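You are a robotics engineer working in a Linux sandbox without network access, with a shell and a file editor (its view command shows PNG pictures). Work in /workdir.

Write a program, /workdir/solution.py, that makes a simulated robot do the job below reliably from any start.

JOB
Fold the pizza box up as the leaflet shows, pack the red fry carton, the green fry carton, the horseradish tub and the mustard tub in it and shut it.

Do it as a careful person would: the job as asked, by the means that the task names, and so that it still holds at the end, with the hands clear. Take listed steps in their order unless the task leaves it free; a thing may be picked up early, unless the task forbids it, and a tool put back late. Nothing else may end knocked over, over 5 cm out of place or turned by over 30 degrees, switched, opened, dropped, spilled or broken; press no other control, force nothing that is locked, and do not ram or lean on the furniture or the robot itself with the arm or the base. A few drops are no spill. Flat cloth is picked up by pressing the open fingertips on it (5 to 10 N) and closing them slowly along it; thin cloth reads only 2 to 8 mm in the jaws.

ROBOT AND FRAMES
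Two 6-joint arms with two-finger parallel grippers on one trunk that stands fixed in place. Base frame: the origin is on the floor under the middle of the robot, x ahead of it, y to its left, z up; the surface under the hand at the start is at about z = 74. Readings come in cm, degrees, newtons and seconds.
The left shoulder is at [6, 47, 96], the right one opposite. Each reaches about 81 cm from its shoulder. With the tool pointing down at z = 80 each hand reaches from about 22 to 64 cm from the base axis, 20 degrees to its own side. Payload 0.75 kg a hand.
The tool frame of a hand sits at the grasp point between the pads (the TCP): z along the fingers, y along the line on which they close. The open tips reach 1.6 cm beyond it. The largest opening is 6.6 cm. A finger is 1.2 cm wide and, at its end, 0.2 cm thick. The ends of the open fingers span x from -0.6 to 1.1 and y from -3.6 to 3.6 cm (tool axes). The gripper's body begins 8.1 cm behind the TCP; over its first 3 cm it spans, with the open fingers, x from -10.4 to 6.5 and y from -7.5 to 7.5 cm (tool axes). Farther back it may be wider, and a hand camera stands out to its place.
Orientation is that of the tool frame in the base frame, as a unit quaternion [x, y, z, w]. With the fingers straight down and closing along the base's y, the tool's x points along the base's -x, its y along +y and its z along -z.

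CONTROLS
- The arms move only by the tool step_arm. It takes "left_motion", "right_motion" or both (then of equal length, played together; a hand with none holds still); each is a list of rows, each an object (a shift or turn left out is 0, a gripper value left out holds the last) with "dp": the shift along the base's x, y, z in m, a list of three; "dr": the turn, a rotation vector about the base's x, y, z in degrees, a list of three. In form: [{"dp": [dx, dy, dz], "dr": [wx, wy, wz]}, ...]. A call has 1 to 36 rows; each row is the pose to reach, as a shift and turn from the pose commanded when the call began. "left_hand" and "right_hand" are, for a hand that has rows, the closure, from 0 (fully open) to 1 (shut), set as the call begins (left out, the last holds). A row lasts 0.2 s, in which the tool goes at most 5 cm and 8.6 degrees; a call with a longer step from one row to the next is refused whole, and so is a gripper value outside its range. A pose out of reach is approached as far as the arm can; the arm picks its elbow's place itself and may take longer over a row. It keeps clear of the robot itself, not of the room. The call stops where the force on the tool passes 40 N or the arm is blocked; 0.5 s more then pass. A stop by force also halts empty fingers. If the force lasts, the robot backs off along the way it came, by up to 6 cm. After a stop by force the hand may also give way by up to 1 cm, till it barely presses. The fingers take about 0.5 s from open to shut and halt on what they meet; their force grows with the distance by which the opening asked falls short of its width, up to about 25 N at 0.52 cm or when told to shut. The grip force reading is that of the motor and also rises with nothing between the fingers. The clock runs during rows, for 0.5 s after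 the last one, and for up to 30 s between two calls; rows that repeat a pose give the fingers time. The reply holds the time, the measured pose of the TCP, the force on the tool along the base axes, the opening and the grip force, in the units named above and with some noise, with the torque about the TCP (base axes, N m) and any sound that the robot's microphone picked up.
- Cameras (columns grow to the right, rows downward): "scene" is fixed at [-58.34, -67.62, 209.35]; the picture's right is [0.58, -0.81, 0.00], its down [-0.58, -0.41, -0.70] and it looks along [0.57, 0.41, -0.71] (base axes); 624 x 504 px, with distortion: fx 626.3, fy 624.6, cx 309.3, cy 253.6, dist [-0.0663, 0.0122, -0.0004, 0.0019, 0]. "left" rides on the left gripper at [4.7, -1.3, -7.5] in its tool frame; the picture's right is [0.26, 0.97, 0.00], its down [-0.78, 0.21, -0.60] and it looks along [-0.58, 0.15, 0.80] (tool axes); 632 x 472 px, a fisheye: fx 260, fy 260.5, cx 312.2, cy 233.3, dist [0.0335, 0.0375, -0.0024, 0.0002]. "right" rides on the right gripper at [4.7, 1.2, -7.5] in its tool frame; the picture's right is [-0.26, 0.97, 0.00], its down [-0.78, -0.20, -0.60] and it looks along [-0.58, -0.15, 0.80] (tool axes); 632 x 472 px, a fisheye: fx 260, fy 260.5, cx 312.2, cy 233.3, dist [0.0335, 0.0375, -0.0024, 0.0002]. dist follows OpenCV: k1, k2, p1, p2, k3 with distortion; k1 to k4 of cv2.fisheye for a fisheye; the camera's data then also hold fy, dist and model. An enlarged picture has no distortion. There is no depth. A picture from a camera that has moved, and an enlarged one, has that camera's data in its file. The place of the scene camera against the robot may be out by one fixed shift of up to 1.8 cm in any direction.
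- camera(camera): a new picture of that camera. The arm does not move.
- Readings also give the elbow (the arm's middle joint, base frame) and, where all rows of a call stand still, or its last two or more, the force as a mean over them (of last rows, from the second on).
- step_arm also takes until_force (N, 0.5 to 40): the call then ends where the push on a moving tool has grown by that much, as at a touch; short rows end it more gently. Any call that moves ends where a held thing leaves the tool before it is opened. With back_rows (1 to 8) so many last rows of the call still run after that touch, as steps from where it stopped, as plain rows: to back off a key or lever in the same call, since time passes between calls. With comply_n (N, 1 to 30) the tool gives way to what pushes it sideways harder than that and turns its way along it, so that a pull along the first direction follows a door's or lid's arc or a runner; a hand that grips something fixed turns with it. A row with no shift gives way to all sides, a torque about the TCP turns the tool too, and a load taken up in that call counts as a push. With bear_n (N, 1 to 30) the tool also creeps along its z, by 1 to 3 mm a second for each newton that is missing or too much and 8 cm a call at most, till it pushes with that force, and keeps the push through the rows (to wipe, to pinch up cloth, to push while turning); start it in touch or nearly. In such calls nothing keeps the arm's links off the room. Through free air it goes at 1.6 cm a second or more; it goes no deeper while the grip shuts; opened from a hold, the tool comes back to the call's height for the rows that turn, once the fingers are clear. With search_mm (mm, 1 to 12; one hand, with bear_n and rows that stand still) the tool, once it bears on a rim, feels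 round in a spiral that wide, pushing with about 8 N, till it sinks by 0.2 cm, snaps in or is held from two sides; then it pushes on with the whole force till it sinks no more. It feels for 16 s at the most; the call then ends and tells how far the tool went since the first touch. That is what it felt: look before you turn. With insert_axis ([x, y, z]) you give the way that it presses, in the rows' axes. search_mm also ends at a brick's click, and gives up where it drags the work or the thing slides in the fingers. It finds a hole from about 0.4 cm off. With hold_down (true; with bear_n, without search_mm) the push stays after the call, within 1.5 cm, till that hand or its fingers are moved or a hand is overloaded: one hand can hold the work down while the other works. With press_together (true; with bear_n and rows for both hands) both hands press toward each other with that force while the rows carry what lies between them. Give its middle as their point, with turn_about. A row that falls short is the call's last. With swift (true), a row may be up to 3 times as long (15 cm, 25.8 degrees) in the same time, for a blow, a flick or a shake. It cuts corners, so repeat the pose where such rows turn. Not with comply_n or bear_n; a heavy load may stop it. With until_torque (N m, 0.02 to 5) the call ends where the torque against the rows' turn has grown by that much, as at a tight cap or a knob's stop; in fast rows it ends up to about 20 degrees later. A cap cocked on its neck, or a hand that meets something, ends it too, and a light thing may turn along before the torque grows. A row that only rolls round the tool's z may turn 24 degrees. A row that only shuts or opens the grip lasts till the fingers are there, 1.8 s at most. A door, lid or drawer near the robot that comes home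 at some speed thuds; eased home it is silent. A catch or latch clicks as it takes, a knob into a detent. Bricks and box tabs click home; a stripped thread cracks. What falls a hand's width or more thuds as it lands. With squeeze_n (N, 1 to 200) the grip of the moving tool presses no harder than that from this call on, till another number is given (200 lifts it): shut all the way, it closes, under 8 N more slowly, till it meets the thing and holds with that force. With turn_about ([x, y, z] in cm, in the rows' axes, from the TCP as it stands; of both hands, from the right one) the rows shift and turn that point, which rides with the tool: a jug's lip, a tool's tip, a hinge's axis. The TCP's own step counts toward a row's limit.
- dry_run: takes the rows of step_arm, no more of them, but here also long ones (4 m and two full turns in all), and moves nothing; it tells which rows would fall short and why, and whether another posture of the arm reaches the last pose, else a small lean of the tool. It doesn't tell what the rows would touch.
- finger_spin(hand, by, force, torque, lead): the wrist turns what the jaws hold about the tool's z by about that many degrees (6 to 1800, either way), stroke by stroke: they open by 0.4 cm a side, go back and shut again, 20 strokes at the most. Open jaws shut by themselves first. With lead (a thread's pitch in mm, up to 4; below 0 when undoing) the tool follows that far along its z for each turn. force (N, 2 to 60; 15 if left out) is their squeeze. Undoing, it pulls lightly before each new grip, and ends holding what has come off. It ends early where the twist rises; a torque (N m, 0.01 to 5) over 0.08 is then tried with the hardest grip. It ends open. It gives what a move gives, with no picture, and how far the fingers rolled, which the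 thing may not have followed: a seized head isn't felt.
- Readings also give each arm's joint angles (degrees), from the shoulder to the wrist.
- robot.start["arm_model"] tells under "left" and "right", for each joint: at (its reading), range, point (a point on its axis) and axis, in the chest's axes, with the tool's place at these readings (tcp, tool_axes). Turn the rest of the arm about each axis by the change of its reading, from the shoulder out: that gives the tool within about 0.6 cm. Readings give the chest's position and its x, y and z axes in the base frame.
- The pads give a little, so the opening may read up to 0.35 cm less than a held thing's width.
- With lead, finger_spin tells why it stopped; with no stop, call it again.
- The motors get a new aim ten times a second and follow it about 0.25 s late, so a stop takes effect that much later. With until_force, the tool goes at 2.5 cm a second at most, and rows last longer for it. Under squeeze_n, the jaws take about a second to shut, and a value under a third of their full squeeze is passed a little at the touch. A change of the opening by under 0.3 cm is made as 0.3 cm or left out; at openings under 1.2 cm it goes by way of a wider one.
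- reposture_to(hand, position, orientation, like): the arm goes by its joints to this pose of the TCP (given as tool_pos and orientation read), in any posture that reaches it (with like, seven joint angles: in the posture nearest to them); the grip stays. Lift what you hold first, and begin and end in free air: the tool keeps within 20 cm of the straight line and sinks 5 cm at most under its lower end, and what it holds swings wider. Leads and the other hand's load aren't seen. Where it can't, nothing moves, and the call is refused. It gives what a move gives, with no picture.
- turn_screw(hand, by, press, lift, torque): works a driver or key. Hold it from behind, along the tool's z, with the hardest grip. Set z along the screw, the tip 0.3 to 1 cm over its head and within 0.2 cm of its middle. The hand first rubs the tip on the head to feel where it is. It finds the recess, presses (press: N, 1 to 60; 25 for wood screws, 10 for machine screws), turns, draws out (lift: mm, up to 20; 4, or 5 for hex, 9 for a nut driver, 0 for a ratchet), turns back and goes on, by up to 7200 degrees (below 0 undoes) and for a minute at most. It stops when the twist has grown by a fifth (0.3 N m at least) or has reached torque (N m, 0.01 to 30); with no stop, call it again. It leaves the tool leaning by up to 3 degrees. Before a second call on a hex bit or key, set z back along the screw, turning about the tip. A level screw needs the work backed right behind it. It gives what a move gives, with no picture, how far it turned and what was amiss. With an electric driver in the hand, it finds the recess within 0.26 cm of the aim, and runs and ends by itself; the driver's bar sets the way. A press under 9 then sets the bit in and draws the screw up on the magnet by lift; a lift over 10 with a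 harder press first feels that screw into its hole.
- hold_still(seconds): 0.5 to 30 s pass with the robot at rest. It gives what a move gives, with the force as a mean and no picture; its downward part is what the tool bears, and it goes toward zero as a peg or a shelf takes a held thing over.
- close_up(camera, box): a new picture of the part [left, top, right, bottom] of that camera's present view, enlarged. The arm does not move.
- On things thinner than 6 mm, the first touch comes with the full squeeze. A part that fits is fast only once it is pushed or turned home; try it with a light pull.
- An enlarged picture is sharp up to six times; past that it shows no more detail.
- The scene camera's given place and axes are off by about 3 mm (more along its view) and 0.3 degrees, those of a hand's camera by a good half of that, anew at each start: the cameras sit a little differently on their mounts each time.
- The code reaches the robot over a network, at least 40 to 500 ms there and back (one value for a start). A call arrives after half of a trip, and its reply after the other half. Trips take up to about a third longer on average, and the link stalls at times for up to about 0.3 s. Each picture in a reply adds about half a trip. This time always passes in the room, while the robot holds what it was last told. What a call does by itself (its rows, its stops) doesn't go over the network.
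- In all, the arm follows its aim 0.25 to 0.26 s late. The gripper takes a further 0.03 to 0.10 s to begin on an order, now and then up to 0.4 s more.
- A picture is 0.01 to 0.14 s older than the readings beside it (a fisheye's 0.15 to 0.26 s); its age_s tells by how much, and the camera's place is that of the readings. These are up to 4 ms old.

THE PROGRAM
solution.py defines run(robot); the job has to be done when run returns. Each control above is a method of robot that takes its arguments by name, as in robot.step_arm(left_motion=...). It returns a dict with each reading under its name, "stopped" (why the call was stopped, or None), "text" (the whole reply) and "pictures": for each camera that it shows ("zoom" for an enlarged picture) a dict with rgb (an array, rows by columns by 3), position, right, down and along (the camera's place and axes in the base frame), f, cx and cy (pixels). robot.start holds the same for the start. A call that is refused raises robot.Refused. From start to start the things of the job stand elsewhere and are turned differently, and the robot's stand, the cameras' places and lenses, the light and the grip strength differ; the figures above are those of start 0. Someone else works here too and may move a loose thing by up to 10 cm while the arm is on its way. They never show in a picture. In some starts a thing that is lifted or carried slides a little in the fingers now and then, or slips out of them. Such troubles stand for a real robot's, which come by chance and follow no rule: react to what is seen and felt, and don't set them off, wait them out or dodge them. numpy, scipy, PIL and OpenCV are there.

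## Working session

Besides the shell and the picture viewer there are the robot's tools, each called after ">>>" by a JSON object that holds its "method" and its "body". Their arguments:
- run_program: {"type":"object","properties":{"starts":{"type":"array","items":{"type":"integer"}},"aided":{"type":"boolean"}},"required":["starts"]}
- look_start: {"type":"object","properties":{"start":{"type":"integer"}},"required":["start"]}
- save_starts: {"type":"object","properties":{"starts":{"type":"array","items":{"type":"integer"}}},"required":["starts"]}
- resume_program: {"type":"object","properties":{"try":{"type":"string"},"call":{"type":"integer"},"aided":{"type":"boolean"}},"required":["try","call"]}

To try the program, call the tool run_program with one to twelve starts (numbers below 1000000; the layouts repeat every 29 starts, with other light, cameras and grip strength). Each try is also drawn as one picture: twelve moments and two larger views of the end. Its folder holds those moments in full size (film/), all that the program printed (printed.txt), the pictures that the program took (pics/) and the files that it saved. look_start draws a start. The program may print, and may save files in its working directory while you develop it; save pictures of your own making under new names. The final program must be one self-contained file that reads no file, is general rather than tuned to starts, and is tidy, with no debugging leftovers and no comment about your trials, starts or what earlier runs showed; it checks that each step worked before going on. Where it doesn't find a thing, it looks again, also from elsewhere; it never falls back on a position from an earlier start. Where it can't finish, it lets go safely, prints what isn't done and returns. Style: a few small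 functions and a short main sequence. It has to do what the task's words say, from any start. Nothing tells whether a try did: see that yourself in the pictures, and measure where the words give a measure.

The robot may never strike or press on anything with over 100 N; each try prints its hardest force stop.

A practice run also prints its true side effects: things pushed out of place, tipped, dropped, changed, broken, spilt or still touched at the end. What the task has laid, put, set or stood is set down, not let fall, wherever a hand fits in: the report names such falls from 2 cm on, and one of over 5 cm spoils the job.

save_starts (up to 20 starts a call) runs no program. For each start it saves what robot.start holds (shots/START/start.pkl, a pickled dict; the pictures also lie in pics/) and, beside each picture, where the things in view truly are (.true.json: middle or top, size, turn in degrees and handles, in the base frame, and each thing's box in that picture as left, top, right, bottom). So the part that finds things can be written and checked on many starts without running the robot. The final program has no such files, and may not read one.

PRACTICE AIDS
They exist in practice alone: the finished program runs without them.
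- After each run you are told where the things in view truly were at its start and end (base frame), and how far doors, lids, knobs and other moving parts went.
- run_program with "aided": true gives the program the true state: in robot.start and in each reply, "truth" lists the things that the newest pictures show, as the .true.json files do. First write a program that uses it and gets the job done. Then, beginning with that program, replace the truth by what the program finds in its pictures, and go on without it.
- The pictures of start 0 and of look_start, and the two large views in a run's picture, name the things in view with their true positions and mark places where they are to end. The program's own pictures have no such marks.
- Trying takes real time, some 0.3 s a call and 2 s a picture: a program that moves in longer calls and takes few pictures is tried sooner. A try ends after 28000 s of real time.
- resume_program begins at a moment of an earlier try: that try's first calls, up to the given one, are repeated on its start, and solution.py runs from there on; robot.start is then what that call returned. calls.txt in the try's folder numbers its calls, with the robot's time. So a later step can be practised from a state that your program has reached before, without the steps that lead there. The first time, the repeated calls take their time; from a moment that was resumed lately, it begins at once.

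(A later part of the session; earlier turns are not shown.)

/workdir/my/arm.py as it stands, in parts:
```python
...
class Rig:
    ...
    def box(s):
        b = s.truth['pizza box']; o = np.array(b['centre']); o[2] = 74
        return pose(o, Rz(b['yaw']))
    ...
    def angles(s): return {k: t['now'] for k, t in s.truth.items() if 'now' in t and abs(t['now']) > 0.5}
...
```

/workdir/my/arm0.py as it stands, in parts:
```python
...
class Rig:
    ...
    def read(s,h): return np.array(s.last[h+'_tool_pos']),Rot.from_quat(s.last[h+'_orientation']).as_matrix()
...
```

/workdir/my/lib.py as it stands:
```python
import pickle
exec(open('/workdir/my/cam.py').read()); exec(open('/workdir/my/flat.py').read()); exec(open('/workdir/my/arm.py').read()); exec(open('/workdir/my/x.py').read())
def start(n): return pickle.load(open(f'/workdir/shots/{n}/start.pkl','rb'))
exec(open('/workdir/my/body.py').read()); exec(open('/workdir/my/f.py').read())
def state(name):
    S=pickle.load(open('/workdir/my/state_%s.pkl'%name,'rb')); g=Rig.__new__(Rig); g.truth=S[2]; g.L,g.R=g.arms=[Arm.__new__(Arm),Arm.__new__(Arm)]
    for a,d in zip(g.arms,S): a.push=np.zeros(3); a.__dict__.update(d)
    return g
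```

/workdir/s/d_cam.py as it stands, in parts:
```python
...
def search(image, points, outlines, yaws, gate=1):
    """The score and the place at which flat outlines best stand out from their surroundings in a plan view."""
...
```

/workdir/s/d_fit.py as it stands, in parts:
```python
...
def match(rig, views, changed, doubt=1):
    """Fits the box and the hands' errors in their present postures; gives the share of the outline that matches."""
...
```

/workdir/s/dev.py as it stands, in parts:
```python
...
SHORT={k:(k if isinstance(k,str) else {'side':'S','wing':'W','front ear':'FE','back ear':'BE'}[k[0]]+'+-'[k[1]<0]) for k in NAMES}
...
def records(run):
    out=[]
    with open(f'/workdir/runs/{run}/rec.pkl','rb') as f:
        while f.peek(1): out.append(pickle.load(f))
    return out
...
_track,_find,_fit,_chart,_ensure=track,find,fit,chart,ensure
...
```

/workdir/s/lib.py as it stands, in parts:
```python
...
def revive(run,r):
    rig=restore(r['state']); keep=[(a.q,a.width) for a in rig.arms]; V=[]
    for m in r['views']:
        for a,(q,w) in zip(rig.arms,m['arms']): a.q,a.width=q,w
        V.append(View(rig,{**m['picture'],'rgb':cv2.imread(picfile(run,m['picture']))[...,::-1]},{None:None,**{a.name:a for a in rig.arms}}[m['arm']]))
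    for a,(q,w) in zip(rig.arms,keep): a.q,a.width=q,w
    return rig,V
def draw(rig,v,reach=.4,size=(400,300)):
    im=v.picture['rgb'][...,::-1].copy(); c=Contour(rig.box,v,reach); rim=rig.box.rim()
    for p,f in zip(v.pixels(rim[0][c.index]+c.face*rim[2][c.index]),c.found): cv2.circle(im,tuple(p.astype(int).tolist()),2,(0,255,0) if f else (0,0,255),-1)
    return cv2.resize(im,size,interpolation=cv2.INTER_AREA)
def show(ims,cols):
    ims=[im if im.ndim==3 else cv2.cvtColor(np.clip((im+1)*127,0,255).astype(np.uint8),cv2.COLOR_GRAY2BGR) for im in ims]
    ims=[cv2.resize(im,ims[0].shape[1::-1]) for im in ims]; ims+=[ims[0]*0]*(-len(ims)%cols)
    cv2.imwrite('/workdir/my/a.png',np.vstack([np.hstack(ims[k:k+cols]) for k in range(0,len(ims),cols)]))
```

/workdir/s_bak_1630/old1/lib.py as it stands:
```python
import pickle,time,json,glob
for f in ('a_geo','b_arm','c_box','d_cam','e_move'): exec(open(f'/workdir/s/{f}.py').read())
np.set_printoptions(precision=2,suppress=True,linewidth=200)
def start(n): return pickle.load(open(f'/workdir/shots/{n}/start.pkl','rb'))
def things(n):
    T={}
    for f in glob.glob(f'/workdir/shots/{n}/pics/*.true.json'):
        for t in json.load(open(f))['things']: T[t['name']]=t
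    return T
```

```bash
cd /workdir/runs; grep -E "NOT DONE|TROUBLE|ERROR|TEXT.*(thud|reach)" 084*/res.txt | sed -e 's/084_start//; s/.res.txt//' | cut -c1-200; echo; awk '/-- .* raise_side .*-1/{f=1} f' 084_start113/res.txt | cut -c1-200 | head -40
```

```text
100:[606 1191s] NOT DONE shut lid | 40.7 3.3 74.1 -174.0  back=53 lid=54 flap=52 BE+=90
106:[313 682s] TROUBLE Failed('the right arm cannot reach [56.  1. 81.]') [('push_ear', 1215), ('approach', 807), ('travel', 782)] | 42.4 10.6 74.1 -173.0  S-=88 FE-=90 BE-=36
106:[667 1458s] NOT DONE shut lid | 40.0 3.1 74.1 -175.0  lid=53 flap=54
113:[244 485s] TROUBLE Failed('the work does not stay in its place') [('fold_ear', 1112), ('approach', 815)] | 39.6 11.4 74.1 -176.0 
113:[280 540s] TROUBLE Failed('the work does not stay in its place') [('fold_ear', 1112), ('approach', 815)] | 39.5 11.3 74.1 -176.0 
113:[316 596s] TROUBLE Failed('the work does not stay in its place') [('fold_ear', 1112), ('approach', 815)] | 39.4 11.3 74.1 -176.0 
113:[352 652s] TROUBLE Failed('the work does not stay in its place') [('fold_ear', 1112), ('approach', 815)] | 39.5 11.4 74.1 -176.0 
113:[388 708s] TROUBLE Failed('the work does not stay in its place') [('fold_ear', 1112), ('approach', 815)] | 39.4 11.2 74.1 -176.0 

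-- 149 raise_side ('side', -1)
hold (105, 35, 1)
panel ('side', -1) (7, 1, 5)
[165 334s] taken 5.82 | 40.4 10.7 74.1 179.0 
[171 343s] pried False | 40.2 10.9 74.1 180.0  S-=8
[178 357s] taken 5.76 | 40.2 10.9 74.1 180.0 
[185 368s] pried True | 40.1 11.0 74.1 -179.0  S-=22
[193 383s] top [ 3.  2. 15.] [ -3.    -0.03 -14.14] | 39.6 11.4 74.1 -176.0  S-=146 FE-=-26 BE-=-26
  seen off 198 [ 0.21  0.1  -0.38] 0.80 S- 108/91 FE- 0/-26 BE- 0/-26
  seen off 201 [ 0.13  0.09 -0.41] 0.71 S- 108/91
[201 409s] DONE raise_side ('side', -1) | 39.6 11.4 74.1 -176.0  S-=91
-- 201 fold_ear ('front ear', 1)
hold (90, 35, 1)
  seen off 206 [ 0.14  0.05 -0.4 ] 0.72 S- 108/91
  seen off 214 [ 0.13  0.12 -0.39] 0.70 S- 108/91
[220 454s] ear top 0.24 | 39.6 11.4 74.1 -176.0  S+=89 FE+=156
  seen off 225 [ 0.08  0.11 -0.32] 0.74 S- 108/91
[225 462s] DONE fold_ear ('front ear', 1) | 39.6 11.4 74.1 -176.0  FE+=89
-- 225 fold_ear ('front ear', -1)
  seen off 229 [ 0.1   0.1  -0.38] 0.73 S- 108/91
  seen off 234 [ 0.09  0.1  -0.36] 0.74 S- 108/91
  seen off 239 [ 0.09  0.1  -0.36] 0.73 S- 108/91
  seen off 244 [ 0.09  0.1  -0.36] 0.73 S- 108/91
[244 485s] TROUBLE Failed('the work does not stay in its place') [('fold_ear', 1112), ('approach', 815)] | 39.6 11.4 74.1 -176.0 
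hold (90, 35, 1)
  seen off 256 [ 0.11  0.08 -0.33] 0.75 S- 108/91
  seen off 260 [ 0.11  0.08 -0.32] 0.76 S- 108/91
  seen off 268 [ 0.09  0.07 -0.29] 0.73 S- 108/91
  seen off 272 [ 0.09  0.06 -0.29] 0.73 S- 108/91
  seen off 276 [ 0.09  0.07 -0.29] 0.72 S- 108/91
  seen off 280 [ 0.09  0.07 -0.28] 0.73 S- 108/91
[280 540s] TROUBLE Failed('the work does not stay in its place') [('fold_ear', 1112), ('approach', 815)] | 39.5 11.3 74.1 -176.0 
hold (90, 35, 1)
  seen off 292 [ 0.18  0.12 -0.36] 0.76 S- 108/91
  seen off 296 [ 0.19  0.12 -0.36] 0.76 S- 108/91
  seen off 304 [ 0.16  0.08 -0.3 ] 0.73 S- 108/91
  seen off 308 [ 0.16  0.08 -0.29] 0.73 S- 108/91
  seen off 312 [ 0.17  0.08 -0.32] 0.73 S- 108/91
  seen off 316 [ 0.17  0.07 -0.31] 0.73 S- 108/91
[316 596s] TROUBLE Failed('the work does not stay in its place') [('fold_ear', 1112), ('approach', 815)] | 39.4 11.3 74.1 -176.0 
```

```bash
cd /workdir/s; sed -n '/^22[5-9] /p;/^2[34][0-9] /p' ../runs/084_start113/log.txt | cut -c1-100 | head -14; python3 - <<'E'
exec(open('/workdir/s/lib.py').read())
run='084_start113'
R=[r for r in records(run) if r['kind']=='track' and 195<r['state']['n']<245]
ims=[]
for r in R:
    rig,V=revive(run,r); print(r['state']['n'],r['expect'],rig.arms[0].error[:9].round(1), {SHORT[k]:round(v) for k,v in rig.box.angles.items() if abs(v)>1})
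    if r['state']['n'] in (197,228,233):
        _track(rig,V,r['expect'],r['sure']); ims+=[draw(rig,v,size=(600,450)) for v in V]
show(ims,2)
E
```

```text
225 461.5 l [33.72 20.81 82.93] e[ 0.   0.3 -0.   0.2  0.8  0.3] F[-1. -1. -5.] w2.54 | r [40.1   4.
226 466.2 l [47.68 24.47 82.02] e[-0.1  0.3 -0.1  0.2  0.6  0. ] F[ 1. -2.  3.] w4.54 | r [40.1   4.
229 468.2 l [47.65 24.58 81.85] e[-0.1  0.4 -0.3  0.2  0.6  0.1] F[ 1. -1.  3.] w4.54 | r [40.1   4.
230 470.6 l [47.94 24.47 82.04] e[ 0.1  0.3 -0.1  0.3  0.6 -0.4] F[-6.  2.  1.] w4.54 | r [40.1   4.
231 471.5 l [47.94 24.47 82.04] e[ 0.1  0.3 -0.1  0.3  0.6 -0.4] F[-8.  4.  1.] w4.54 | r [40.1   4.
234 473.7 l [47.99 24.44 82.08] e[ 0.2  0.2 -0.   0.3  0.5 -0.4] F[-7.  3.  2.] w4.54 | r [40.1   4.
235 476.2 l [47.84 24.49 81.94] e[ 0.   0.3 -0.2  0.5  0.8 -0.3] F[ 7. -4. -2.] w4.54 | r [40.1   4.
236 477.1 l [47.79 24.52 81.9 ] e[-0.   0.3 -0.2  0.6  0.9 -0.3] F[ 7. -4. -1.] w4.54 | r [40.1   4.
239 479.2 l [47.79 24.52 81.9 ] e[-0.   0.3 -0.2  0.6  0.9 -0.3] F[ 6. -3. -1.] w4.54 | r [40.1   4.
240 481.6 l [47.86 24.53 81.73] e[ 0.1  0.3 -0.4  0.3  0.9 -0.3] F[-0. -0. -4.] w4.54 | r [40.1   4.
241 482.6 l [47.92 24.5  81.77] e[ 0.1  0.3 -0.3  0.3  0.8 -0.3] F[ 1. -1. -4.] w4.54 | r [40.1   4.
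244 484.7 l [47.94 24.49 81.85] e[ 0.1  0.3 -0.3  0.3  0.8 -0.3] F[ 1. -2. -3.] w4.54 | r [40.1   4.
245 488.2 l [48.6  24.95 90.14] e[-0.2  0.4 -0.6  0.2  1.2 -0.3] F[ 0.  0. -5.] w6.6 | r [40.1   4.4
246 491.6 l [48.63 24.93 90.27] e[-0.1  0.4 -0.4  0.2  1.1 -0.3] F[ 2. -3. -4.] w6.6 | r [40.43  1.4
197 {('side', -1): 88} [-0.7 -0.1  0.1  2.1 -0.4 -3.  -0.   0.3  0.1] {'S+': 87, 'FE+': -27, 'BE+': -20, 'S-': 21}
200 {('front ear', -1): -20, ('back ear', -1): -20} [-0.5  0.2  0.3  3.4 -0.2 -2.4 -0.3  0.3  0.1] {'S+': 87, 'FE+': -27, 'BE+': -20, 'S-': 108}
205 {} [-0.7  0.   0.3  3.4 -0.1 -1.9 -0.3  0.4  0.1] {'S+': 87, 'FE+': -27, 'BE+': -20, 'S-': 108, 'FE-': -25, 'BE-': -26}
213 {} [-0.7  0.   0.3  3.4 -0.1 -1.9 -0.3  0.4  0.1] {'S+': 87, 'FE+': -27, 'BE+': -20, 'S-': 108, 'FE-': -25, 'BE-': -26}
224 {('front ear', 1): 89} [-0.7 -0.1  0.   2.3 -0.5 -2.9 -0.   0.3  0.1] {'S+': 87, 'FE+': -27, 'BE+': -20, 'S-': 108, 'FE-': -25, 'BE-': -26}
228 {} [-0.7  0.   0.1  1.8 -0.8 -2.5 -0.1  0.3  0.1] {'S+': 87, 'FE+': 88, 'BE+': -20, 'S-': 108, 'FE-': -25, 'BE-': -26}
233 {} [-0.7  0.1  0.5  4.1  1.6 -1.3 -0.4  0.4  0.1] {'S+': 87, 'FE+': 88, 'BE+': -20, 'S-': 108, 'FE-': -25, 'BE-': -26}
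238 {} [-0.8 -0.1  0.1  2.3 -0.3 -3.1 -0.1  0.4  0.2] {'S+': 87, 'FE+': 88, 'BE+': -20, 'S-': 108, 'FE-': -25, 'BE-': -26}
243 {} [-0.5  0.5  0.5  2.5  0.9 -3.  -0.2  0.2  0. ] {'S+': 87, 'FE+': 88, 'BE+': -20, 'S-': 108, 'FE-': -25, 'BE-': -26}
```

View /workdir/my/a.png

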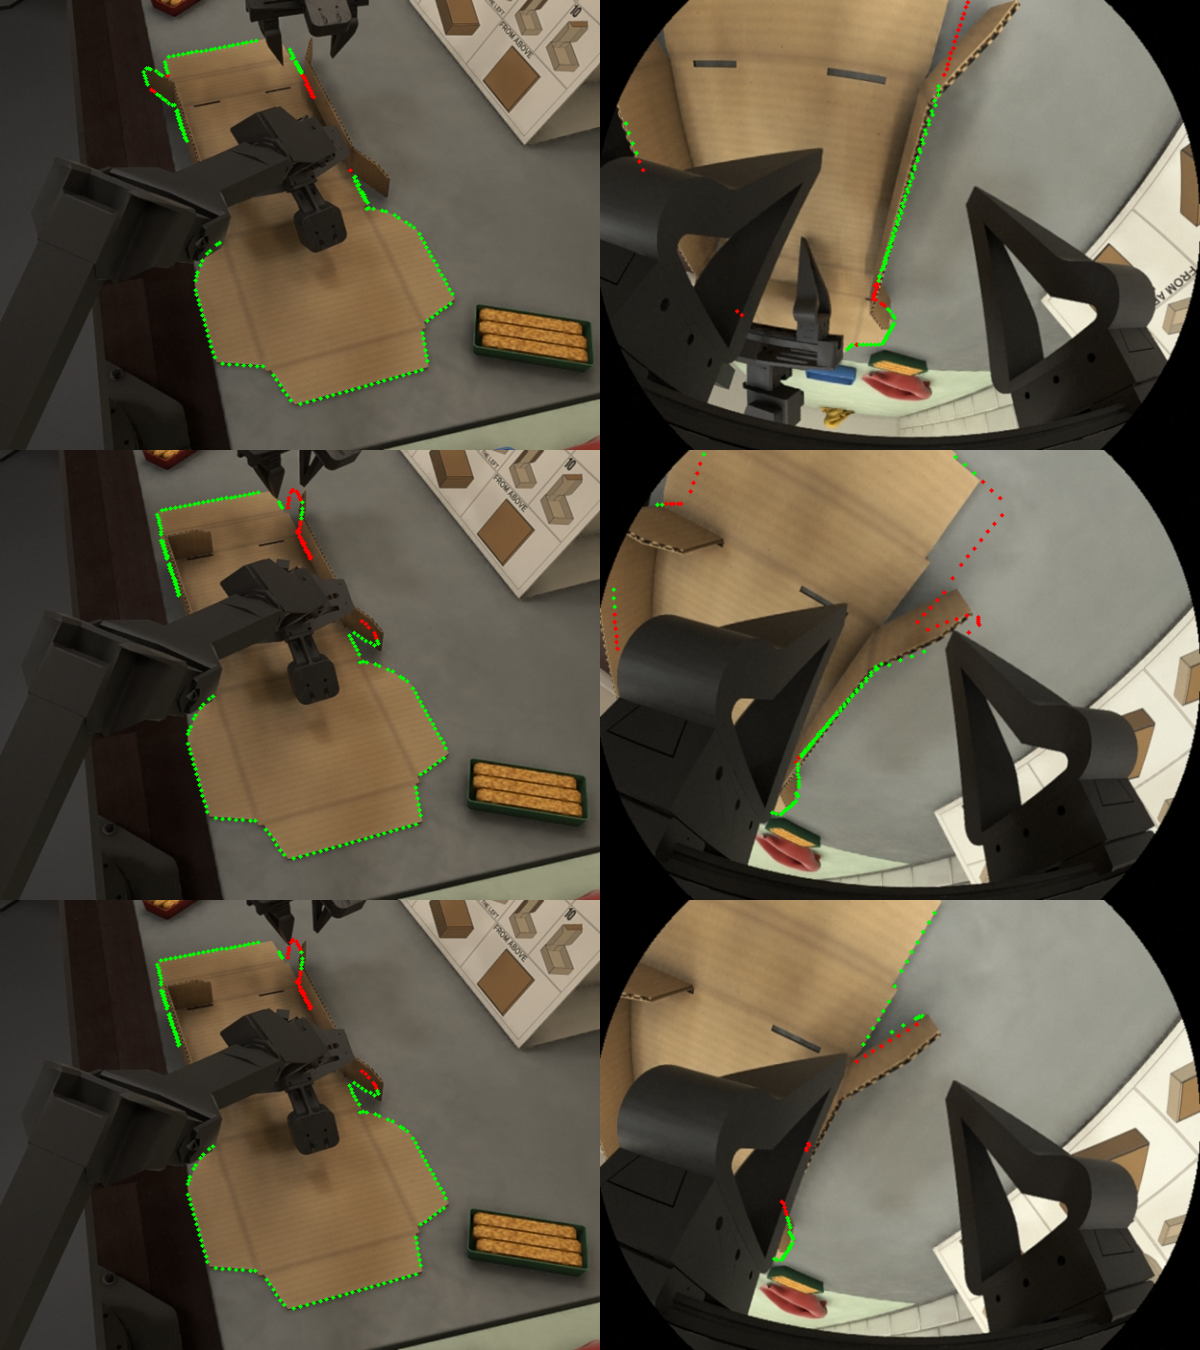

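```bash
cd /workdir/runs; for r in 084_start100 084_start106 084_start92; do echo == $r; awk '/-- .* shut/{f=1} f' $r/res.txt | cut -c1-150 | head -42; done; grep -h "DONE raise_side" 08*/res.txt | grep -o "S[+-]=[0-9]*" | cut -d= -f2 | sort -n | uniq -c | tr '\n' ' '; echo; grep -h " top \[" 08*/res.txt | grep -o "[FB]E[+-]=[-0-9]*" | cut -d= -f2 | sort -n | uniq -c | tr '\n' ' '
```

```text
== 084_start100
-- 553 shut lid
hold (270, 35, -1)
  seen off 557 [ 0.49  0.32 -0.18] 0.96
shut (-1, 0)
  seen off 565 [ 0.49  0.35 -0.19] 0.95
[568 1112s] lid [ 9.  1. -5.] [-0. -0.  2.] | 40.8 2.3 74.1 -174.0 
[569 1114s] lid [ 7. -0. -5.] [0. 0. 2.] | 40.8 2.3 74.1 -174.0 
[570 1116s] lid [ 5. -1. -5.] [ 0. -0.  2.] | 40.8 2.3 74.1 -174.0 
[571 1117s] lid [-0. -0. -6.] [-0.  0.  2.] | 40.9 2.3 74.1 -174.0  lid=0
[572 1119s] lid [ 3. -0. -5.] [-0.  1.  2.] | 40.9 2.3 74.1 -174.0 
[573 1120s] lid [-2. -3. -3.] [-1.  1.  3.] | 40.9 2.3 74.1 -174.0  lid=2
[574 1122s] lid [-6. -4.  4.] [-2.  1.  2.] | 40.9 2.3 74.1 -174.0  back=66
[575 1124s] lid [-3. -2.  2.] [-0.  1.  1.] | 40.8 2.3 74.1 -174.0  back=74
[576 1125s] lid [-7. -5.  4.] [-1.  1.  1.] | 40.8 2.3 74.1 -174.0 
[577 1127s] lid [-7. -4.  4.] [-0.  0.  2.] | 40.8 2.3 74.1 -174.0  back=87
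[578 1128s] lid [-7. -6.  3.] [-1.  0.  2.] | 40.8 2.3 74.1 -174.0  back=91 lid=8
[579 1130s] lid [-4. -5.  5.] [0. 0. 1.] | 40.8 3.0 74.1 -174.0  lid=12
[580 1131s] lid [-0. -5. -4.] [-0.  1.  2.] | 40.8 3.0 74.1 -174.0  lid=20
[581 1132s] lid [ 0. -4. -4.] [-0.  2.  2.] | 40.8 3.0 74.1 -174.0  lid=32
[582 1134s] lid [ 0. -4. -2.] [-0.  0.  2.] | 40.8 3.0 74.1 -174.0  lid=46
  seen off 587 [ 0.44  0.34 -0.16] 0.89
[587 1139s] let go | 40.7 3.2 74.1 -174.0  lid=59
tuck (1, 0)
[591 1152s] tucking [-6.  7.  5.] | 40.7 3.2 74.1 -174.0  flap=112
[592 1155s] tucking [-5.  3.  4.] | 40.7 3.2 74.1 -174.0  back=88 lid=75 flap=104
[593 1158s] tucking [ 7. -3. -4.] | 40.7 3.3 74.1 -174.0  back=91 lid=74 flap=95
[595 1166s] tucking [ 4. -2. -5.] | 40.7 3.2 74.1 -174.0  lid=86 flap=39
  seen off 602 [ 0.41  0.27 -0.38] 0.89
[606 1191s] NOT DONE shut lid | 40.7 3.3 74.1 -174.0  back=53 lid=54 flap=52 BE+=90
hold (270, 45, -1)
shut (-1, 0)
[620 1221s] lid [-6. -3.  4.] [ 0. -0.  2.] | 40.7 3.3 74.1 -174.0  BE-=90
[621 1223s] lid [-7. -4.  3.] [-1.  1.  2.] | 40.7 3.3 74.1 -174.0 
[622 1224s] lid [ 0.  0. -6.] [ 0. -0.  2.] | 40.7 3.3 74.1 -174.0 
[623 1226s] lid [ 3.  1. -5.] [-2.  2.  2.] | 40.7 3.3 74.1 -174.0 
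[624 1227s] lid [-0. -1. -7.] [-0.  1.  2.] | 40.7 3.3 74.1 -174.0  back=65
[625 1228s] lid [-7. -6.  2.] [-1.  1.  2.] | 40.6 4.1 74.1 -175.0  back=74
[626 1230s] lid [1. 1. 3.] [-1.  0.  1.] | 40.6 4.2 74.1 -175.0  back=84 lid=56
[627 1231s] lid [ 2. -1. -5.] [-1. -0.  2.] | 40.6 4.2 74.1 -175.0  back=82 lid=58
[628 1232s] lid [-1. -3. -5.] [-1.  0.  2.] | 40.6 4.2 74.1 -175.0  back=80
[629 1233s] lid [ 3.  0. -4.] [-1.  0.  2.] | 40.6 4.2 74.1 -175.0 
[630 1234s] lid [-3. -5. -0.] [-0.  1.  2.] | 40.7 4.3 74.1 -175.0  back=82 W+=97 BE+=94 W-=96 BE-=93
== 084_start106
-- 614 shut lid
hold (270, 35, -1)
shut (-1, 0)
[629 1372s] lid [ 8. -2. -6.] [-2.  3. 16.] | 40.0 2.8 74.1 -175.0 
[630 1374s] lid [ 7.  0. -5.] [-3.  3. 15.] | 40.0 2.8 74.1 -175.0 
[631 1375s] lid [ 7.  0. -4.] [-2.  3. 16.] | 40.0 2.8 74.1 -175.0 
[632 1377s] lid [ 0. -2. -5.] [-2.  3. 15.] | 40.0 2.8 74.1 -175.0  lid=0
[633 1379s] lid [-0. -1. -4.] [-2.  3. 15.] | 40.0 2.8 74.1 -175.0 
[634 1381s] lid [-1. -2. -4.] [-2.  3. 16.] | 40.0 2.8 74.1 -175.0  lid=2
[635 1383s] lid [-6. -3.  3.] [-2.  3. 16.] | 40.0 2.8 74.1 -175.0  back=67
[636 1384s] lid [-4. -2.  4.] [-2.  3. 15.] | 40.0 2.8 74.1 -175.0  back=75
[637 1386s] lid [-6. -4.  4.] [-2.  3. 14.] | 40.0 2.8 74.1 -175.0  lid=4
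[638 1388s] lid [-7. -5.  4.] [-2.  3. 15.] | 40.0 2.8 74.1 -175.0  back=88
[639 1390s] lid [-7. -6.  3.] [-2.  2. 15.] | 40.0 2.8 74.1 -175.0  back=90 lid=8
[640 1391s] lid [-6. -7.  3.] [-2.  2. 16.] | 40.0 2.8 74.1 -175.0  lid=18
[641 1392s] lid [-1. -4. -3.] [-1.  3. 15.] | 40.0 2.8 74.1 -175.0  lid=26
[642 1394s] lid [-0. -3. -3.] [-2.  2. 16.] | 40.0 2.8 74.1 -175.0  lid=37
[643 1396s] lid [ 1. -2. -3.] [-2.  3. 15.] | 40.0 2.8 74.1 -175.0  lid=50
[648 1402s] let go | 40.0 2.9 74.1 -175.0  lid=61
tuck (1, 0)
[652 1416s] tucking [-5.  7.  4.] | 40.0 3.0 74.1 -175.0  flap=117
[653 1419s] tucking [-5.  3.  4.] | 40.0 3.0 74.1 -175.0  lid=72 flap=104
[654 1422s] tucking [ 7. -4. -3.] | 40.0 3.1 74.1 -175.0  flap=94
[656 1431s] tucking [ 4. -2. -6.] | 40.0 3.1 74.1 -175.0  lid=86 flap=41
  seen off 663 [ 0.12  0.18 -0.17] 0.87 lid 83/53
[667 1458s] NOT DONE shut lid | 40.0 3.1 74.1 -175.0  lid=53 flap=54
hold (270, 45, -1)
shut (-1, 0)
[681 1493s] lid [-5. -3.  4.] [-3.  4. 18.] | 40.0 3.1 74.1 -175.0  back=52 BE-=90
[682 1495s] lid [-5. -4.  4.] [-5.  4. 18.] | 40.1 3.1 74.1 -175.0 
[683 1496s] lid [ 0. -0. -6.] [-4.  4. 18.] | 40.1 3.0 74.1 -175.0 
[684 1498s] lid [-1. -1. -5.] [-3.  5. 18.] | 40.1 3.0 74.1 -175.0 
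[685 1500s] lid [ 3.  0. -6.] [-4.  3. 18.] | 40.1 3.0 74.1 -175.0  back=67 lid=51
[686 1501s] lid [-6. -8.  3.] [-4.  3. 18.] | 40.1 3.0 74.1 -175.0  back=89
[687 1503s] lid [-1. -6.  2.] [-5.  5. 18.] | 40.3 3.1 74.3 -174.0 1 BE-=92
[688 1504s] lid [ -1. -11.  -5.] [-4.  7. 18.] | 40.5 3.2 74.5 -174.0 2
[689 1506s] lid [ -1. -14.  -5.] [-7.  9. 21.] | 40.9 3.3 75.1 -174.0 6
[690 1507s] lid [ -1. -16.  -5.] [-8. 13. 22.] | 41.2 3.4 75.7 -173.0 9
[691 1508s] lid [ -2. -21.  -2.] [-6. 10. 19.] | 41.8 3.8 75.3 -172.0 7 BE+=92
[696 1515s] let go | 41.6 4.2 74.1 -173.0  back=86 lid=75
tuck (1, 0)
[701 1530s] tucking [-5.  6.  4.] | 41.6 4.2 74.1 -173.0  flap=107 BE+=90 BE-=90
== 084_start92
-- 565 shut lid
hold (270, 35, -1)
shut (-1, 0)
[580 1053s] lid [ 6. -1. -6.] [-1.  0. 15.] | 36.1 3.7 74.1 -174.0 
[581 1054s] lid [ 6.  0. -5.] [-0.  0. 15.] | 36.1 3.7 74.1 -174.0 
[582 1056s] lid [ 3. -0. -5.] [-1.  0. 15.] | 36.1 3.7 74.1 -174.0 
[583 1058s] lid [ 1. -1. -5.] [-2.  0. 14.] | 36.1 3.7 74.1 -174.0  lid=0
[584 1059s] lid [-1. -0. -6.] [-0. -0. 15.] | 36.1 3.7 74.1 -174.0 
[585 1060s] lid [-4. -3. -1.] [-0.  0. 15.] | 36.1 3.7 74.1 -174.0  lid=2
[586 1062s] lid [-6. -4.  3.] [-1.  0. 15.] | 36.1 3.7 74.1 -174.0  back=66
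[587 1064s] lid [-5. -3.  3.] [-1.  0. 15.] | 36.1 3.7 74.1 -174.0  back=74
[588 1065s] lid [-5. -4.  4.] [-2.  1. 16.] | 36.1 3.7 74.1 -174.0 
[589 1067s] lid [-5. -5.  3.] [-2.  1. 16.] | 36.1 3.7 74.1 -174.0  back=88
[590 1068s] lid [-4. -6.  4.] [-1.  0. 14.] | 36.1 3.7 74.1 -174.0  back=90 lid=9
[591 1069s] lid [-4. -6.  5.] [-1.  1. 15.] | 36.1 3.7 74.1 -174.0  lid=20
[592 1070s] lid [ 0. -4. -3.] [-1.  1. 14.] | 36.1 3.7 74.1 -174.0  lid=31
[593 1071s] lid [ 0. -4. -3.] [-2.  1. 16.] | 36.1 3.7 74.1 -174.0  lid=42
[594 1073s] lid [ 1. -2. -2.] [-1.  0. 14.] | 36.1 3.7 74.1 -174.0  lid=56
[599 1078s] let go | 36.1 3.7 74.1 -174.0  lid=70
tuck (1, 0)
[604 1091s] tucking [-6.  8.  4.] | 36.1 3.8 74.1 -174.0  back=87 lid=74 flap=110
[605 1093s] tucking [-4.  5.  4.] | 36.1 3.8 74.1 -174.0  lid=84
[606 1095s] tucking [ 4. -3. -7.] | 36.1 3.7 74.1 -174.0  inner=98 lid=91 flap=88
[608 1103s] tucking [ 5. -0. -7.] | 36.1 3.8 74.1 -174.0  back=89 flap=90
[615 1116s] DONE shut lid | 36.1 3.7 74.1 -174.0 
      1 83       1 84       6 86       1 87      11 88       2 89      13 90      11 91      13 92       6 93       2 94       3 95 
      2 -59       2 -50       2 -48       2 -43       2 -42       4 -39       2 -38       2 -37       2 -36       8 -35       4 -34       4 -33       4 -32       6 -31       2 -30       7 -29      13 -28      11 -27      11 -26       2 -25       2 -24       2 -23       6 -22      10 -21       1 -20       3 -19       2 -18       6 -17       2 -16       8 -15       2 -14       2 -6       2 -5 
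```

```bash
cd /workdir/runs; python3 - <<'E'
import glob,re
for d in sorted(glob.glob('08[024]_*')):
    L={int(l.split()[0]):l for l in open(d+'/log.txt')}; R=open(d+'/res.txt').read().split('\n'); st={}
    out=None
    for l in R:
        st.update(re.findall(r'(back|lid|flap)=(-?\d+)',l.split('|')[-1]) if '|' in l else [])
        m=re.match(r'\[(\d+) .*\] (let go|tucking|DONE shut|NOT DONE shut)',l)
        if m:
            n=int(m.group(1)); arm=1 if abs(float(l.split('|')[1].split()[3]))>90 else 0
            if m.group(2)=='let go':
                p=L[n].split('|'); e=re.search(r'e\[(.*?)\]',p[arm]).group(1).split()[:3]
                hold=[x for x in R if re.match(r'\[(\d+) .*\] lid \[',x) and int(x[1:].split()[0])<n][-1]
                out=[d[4:],'x',l.split('|')[1].split()[0],'e',*e,'hold',hold.split('] [')[-1].split(']')[0].split()[-1],'|',st['back'],st['lid']]
            elif m.group(2)=='tucking': out+=['>',st['lid']+'/'+st['flap']]
            else: print(*out,m.group(2))
E
```

```text
Traceback (most recent call last):
  File "<stdin>", line 11, in <module>
KeyError: 612
```

```bash
cd /workdir/runs; cat > /tmp/sh.py <<'E'
import glob,re,sys
for d in sorted(glob.glob(sys.argv[1]+'_*')):
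    L={int(l.split()[0]):l for l in open(d+'/log.txt')}; R=open(d+'/res.txt').read().split('\n'); st={}
    out=None
    for l in R:
        st.update(re.findall(r'(back|lid|flap)=(-?\d+)',l.split('|')[-1]) if '|' in l else [])
        m=re.match(r'\[(\d+) .*\] (let go|tucking|DONE shut|NOT DONE shut)',l)
        if m:
            n=int(m.group(1)); arm=1 if abs(float(l.split('|')[1].split()[3]))>90 else 0
            if m.group(2)=='let go':
                p=L[max(k for k in L if k<=n)].split('|'); e=re.search(r'e\[(.*?)\]',p[arm]).group(1).split()[:3]
                hold=[x for x in R if re.match(r'\[(\d+) .*\] lid \[',x) and int(x[1:].split()[0])<n][-1]
                out=[d[4:],'x',l.split('|')[1].split()[0],'e',*e,'hold',hold.split('] [')[-1].split(']')[0].split()[-1],'|',st['back'],st['lid']]
            elif m.group(2)=='tucking': out+=['>',st['lid']+'/'+st['flap']]
            else: print(*out,m.group(2)[:3])
E
python3 /tmp/sh.py '08[024]'
```

```text
start32 x 35.6 e 0.8 -0.3 -0.1 hold 9. | 90 69 > 71/115 > 83/110 > 92/88 > 92/88 NOT
start32 x 35.7 e -0.1 -0.4 -0. hold 19. | 87 92 > 89/92 > 89/92 > 89/92 > 92/88 DON
start35 x 35.9 e 0.4 -0.4 -0.1 hold 11. | 90 71 > 78/114 > 82/120 > 85/118 > 89/91 DON
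start38 x 36.2 e 0.4 -0.2 0.2 hold 15. | 90 66 > 69/114 > 79/111 > 92/88 > 92/88 DON
start40 x 37.1 e 0.6 -0.4 0.3 hold 11. | 90 63 > 70/110 > 78/110 > 90/90 > 94/86 DON
start42 x 39.7 e 0.3 -0. 0.2 hold 14. | 90 67 > 68/111 > 81/109 > 92/88 > 92/88 DON
start44 x 37.4 e 0.7 -0.3 0.2 hold 18. | 90 66 > 72/109 > 82/109 > 87/91 > 87/93 DON
start49 x 35.3 e 0.5 -0.2 0.1 hold 9. | 90 67 > 67/117 > 80/113 > 88/90 > 92/88 DON
start52 x 35.4 e 0.5 -0.2 0.2 hold 17. | 90 69 > 69/116 > 81/113 > 93/87 > 93/87 DON
start54 x 36.3 e 1.1 0.1 1.6 hold 17. | 90 42 > 48/64 > 52/64 > 69/54 > 86/46 NOT
start54 x 36.5 e 0.7 0. 0.7 hold 2. | 67 59 > 68/51 > 68/53 > 70/45 > 87/26 NOT
start54 x 37.5 e 0.8 -0.1 0.9 hold 15. | 65 59 > 64/30 > 74/30 > 76/16 > 87/25 NOT
start54 x 37.6 e -0.2 0.2 0.2 hold 2. | 86 70 > 70/30 > 90/25 > 90/25 > 90/22 NOT
start55 x 35.8 e 0.3 -0.3 0.2 hold 11. | 90 69 > 71/110 > 84/108 > 92/88 > 92/88 DON
start56 x 36.9 e 0.4 -0.3 0.4 hold 20. | 90 64 > 67/117 > 79/113 > 87/96 > 94/86 DON
start58 x 35.4 e 0.4 -0.2 0.2 hold 10. | 90 67 > 67/118 > 80/115 > 90/90 > 93/87 DON
start59 x 36.1 e 0.5 -0.2 0.1 hold 14. | 90 68 > 68/114 > 80/112 > 93/87 > 93/87 DON
start62 x 35.6 e 0.5 -0.1 0.2 hold 0. | 90 62 > 70/108 > 78/108 > 89/90 > 93/87 DON
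start65 x 36.6 e 0.3 -0.2 0. hold 13. | 90 69 > 69/114 > 82/114 > 84/94 > 89/91 DON
start66 x 36.7 e 0.6 0.3 0.2 hold 19. | 90 64 > 69/115 > 79/112 > 87/100 > 91/89 DON
start68 x 36.0 e 0.6 -0.3 0.1 hold 13. | 90 65 > 73/106 > 80/108 > 92/87 > 92/87 DON
start75 x 36.2 e 0.4 -0.2 0.3 hold 16. | 90 67 > 67/114 > 80/111 > 92/87 > 92/87 DON
start77 x 40.2 e 0.5 -0.3 -0. hold 0. | 90 65 > 75/100 > 85/98 > 92/87 > 92/87 DON
start82 x 35.6 e 0.4 -0.2 0.3 hold 1. | 90 65 > 72/102 > 81/105 > 90/89 > 94/86 DON
start100 x 40.7 e 0.5 -0.1 0.3 hold 2. | 91 59 > 59/112 > 75/104 > 74/95 > 86/39 NOT
start100 x 40.7 e -0.3 0.1 -0. hold 2. | 85 71 > 71/103 > 81/103 > 90/89 > 93/87 DON
start101 x 35.8 e 0.2 -0.3 0.1 hold 14. | 90 65 > 71/109 > 81/109 > 90/89 > 94/86 DON
start106 x 40.0 e 0.5 -0. 0.8 hold 15. | 90 61 > 61/117 > 72/104 > 72/94 > 86/41 NOT
start106 x 41.6 e -0.2 0.1 -0.2 hold 19. | 86 75 > 75/107 > 84/107 > 92/87 > 92/87 DON
start108 x 36.4 e 0.3 -0.2 0.3 hold 2. | 90 64 > 73/111 > 80/111 > 90/89 > 93/86 DON
start109 x 35.5 e 0.3 0.3 -0. hold 12. | 90 67 > 74/104 > 83/104 > 92/88 > 94/88 DON
start87 x 36.0 e 0.4 -0.1 0.3 hold 11. | 89 69 > 69/116 > 80/116 > 84/100 > 92/89 DON
start89 x 35.4 e 0.5 -0.4 0.1 hold 15. | 90 69 > 75/112 > 84/112 > 91/88 > 91/90 DON
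start90 x 36.3 e 0.5 -0.3 0.3 hold 14. | 90 64 > 71/112 > 79/110 > 91/88 > 94/86 DON
start92 x 36.1 e 0.3 -0.4 -0. hold 14. | 90 70 > 74/110 > 84/110 > 91/88 > 91/90 DON
start95 x 35.8 e 0.4 0.3 0.1 hold 1. | 90 63 > 71/104 > 79/106 > 88/90 > 94/86 DON
start99 x 36.6 e 0.3 -0.2 0. hold 15. | 90 60 > 60/113 > 77/108 > 88/90 > 93/87 DON
```

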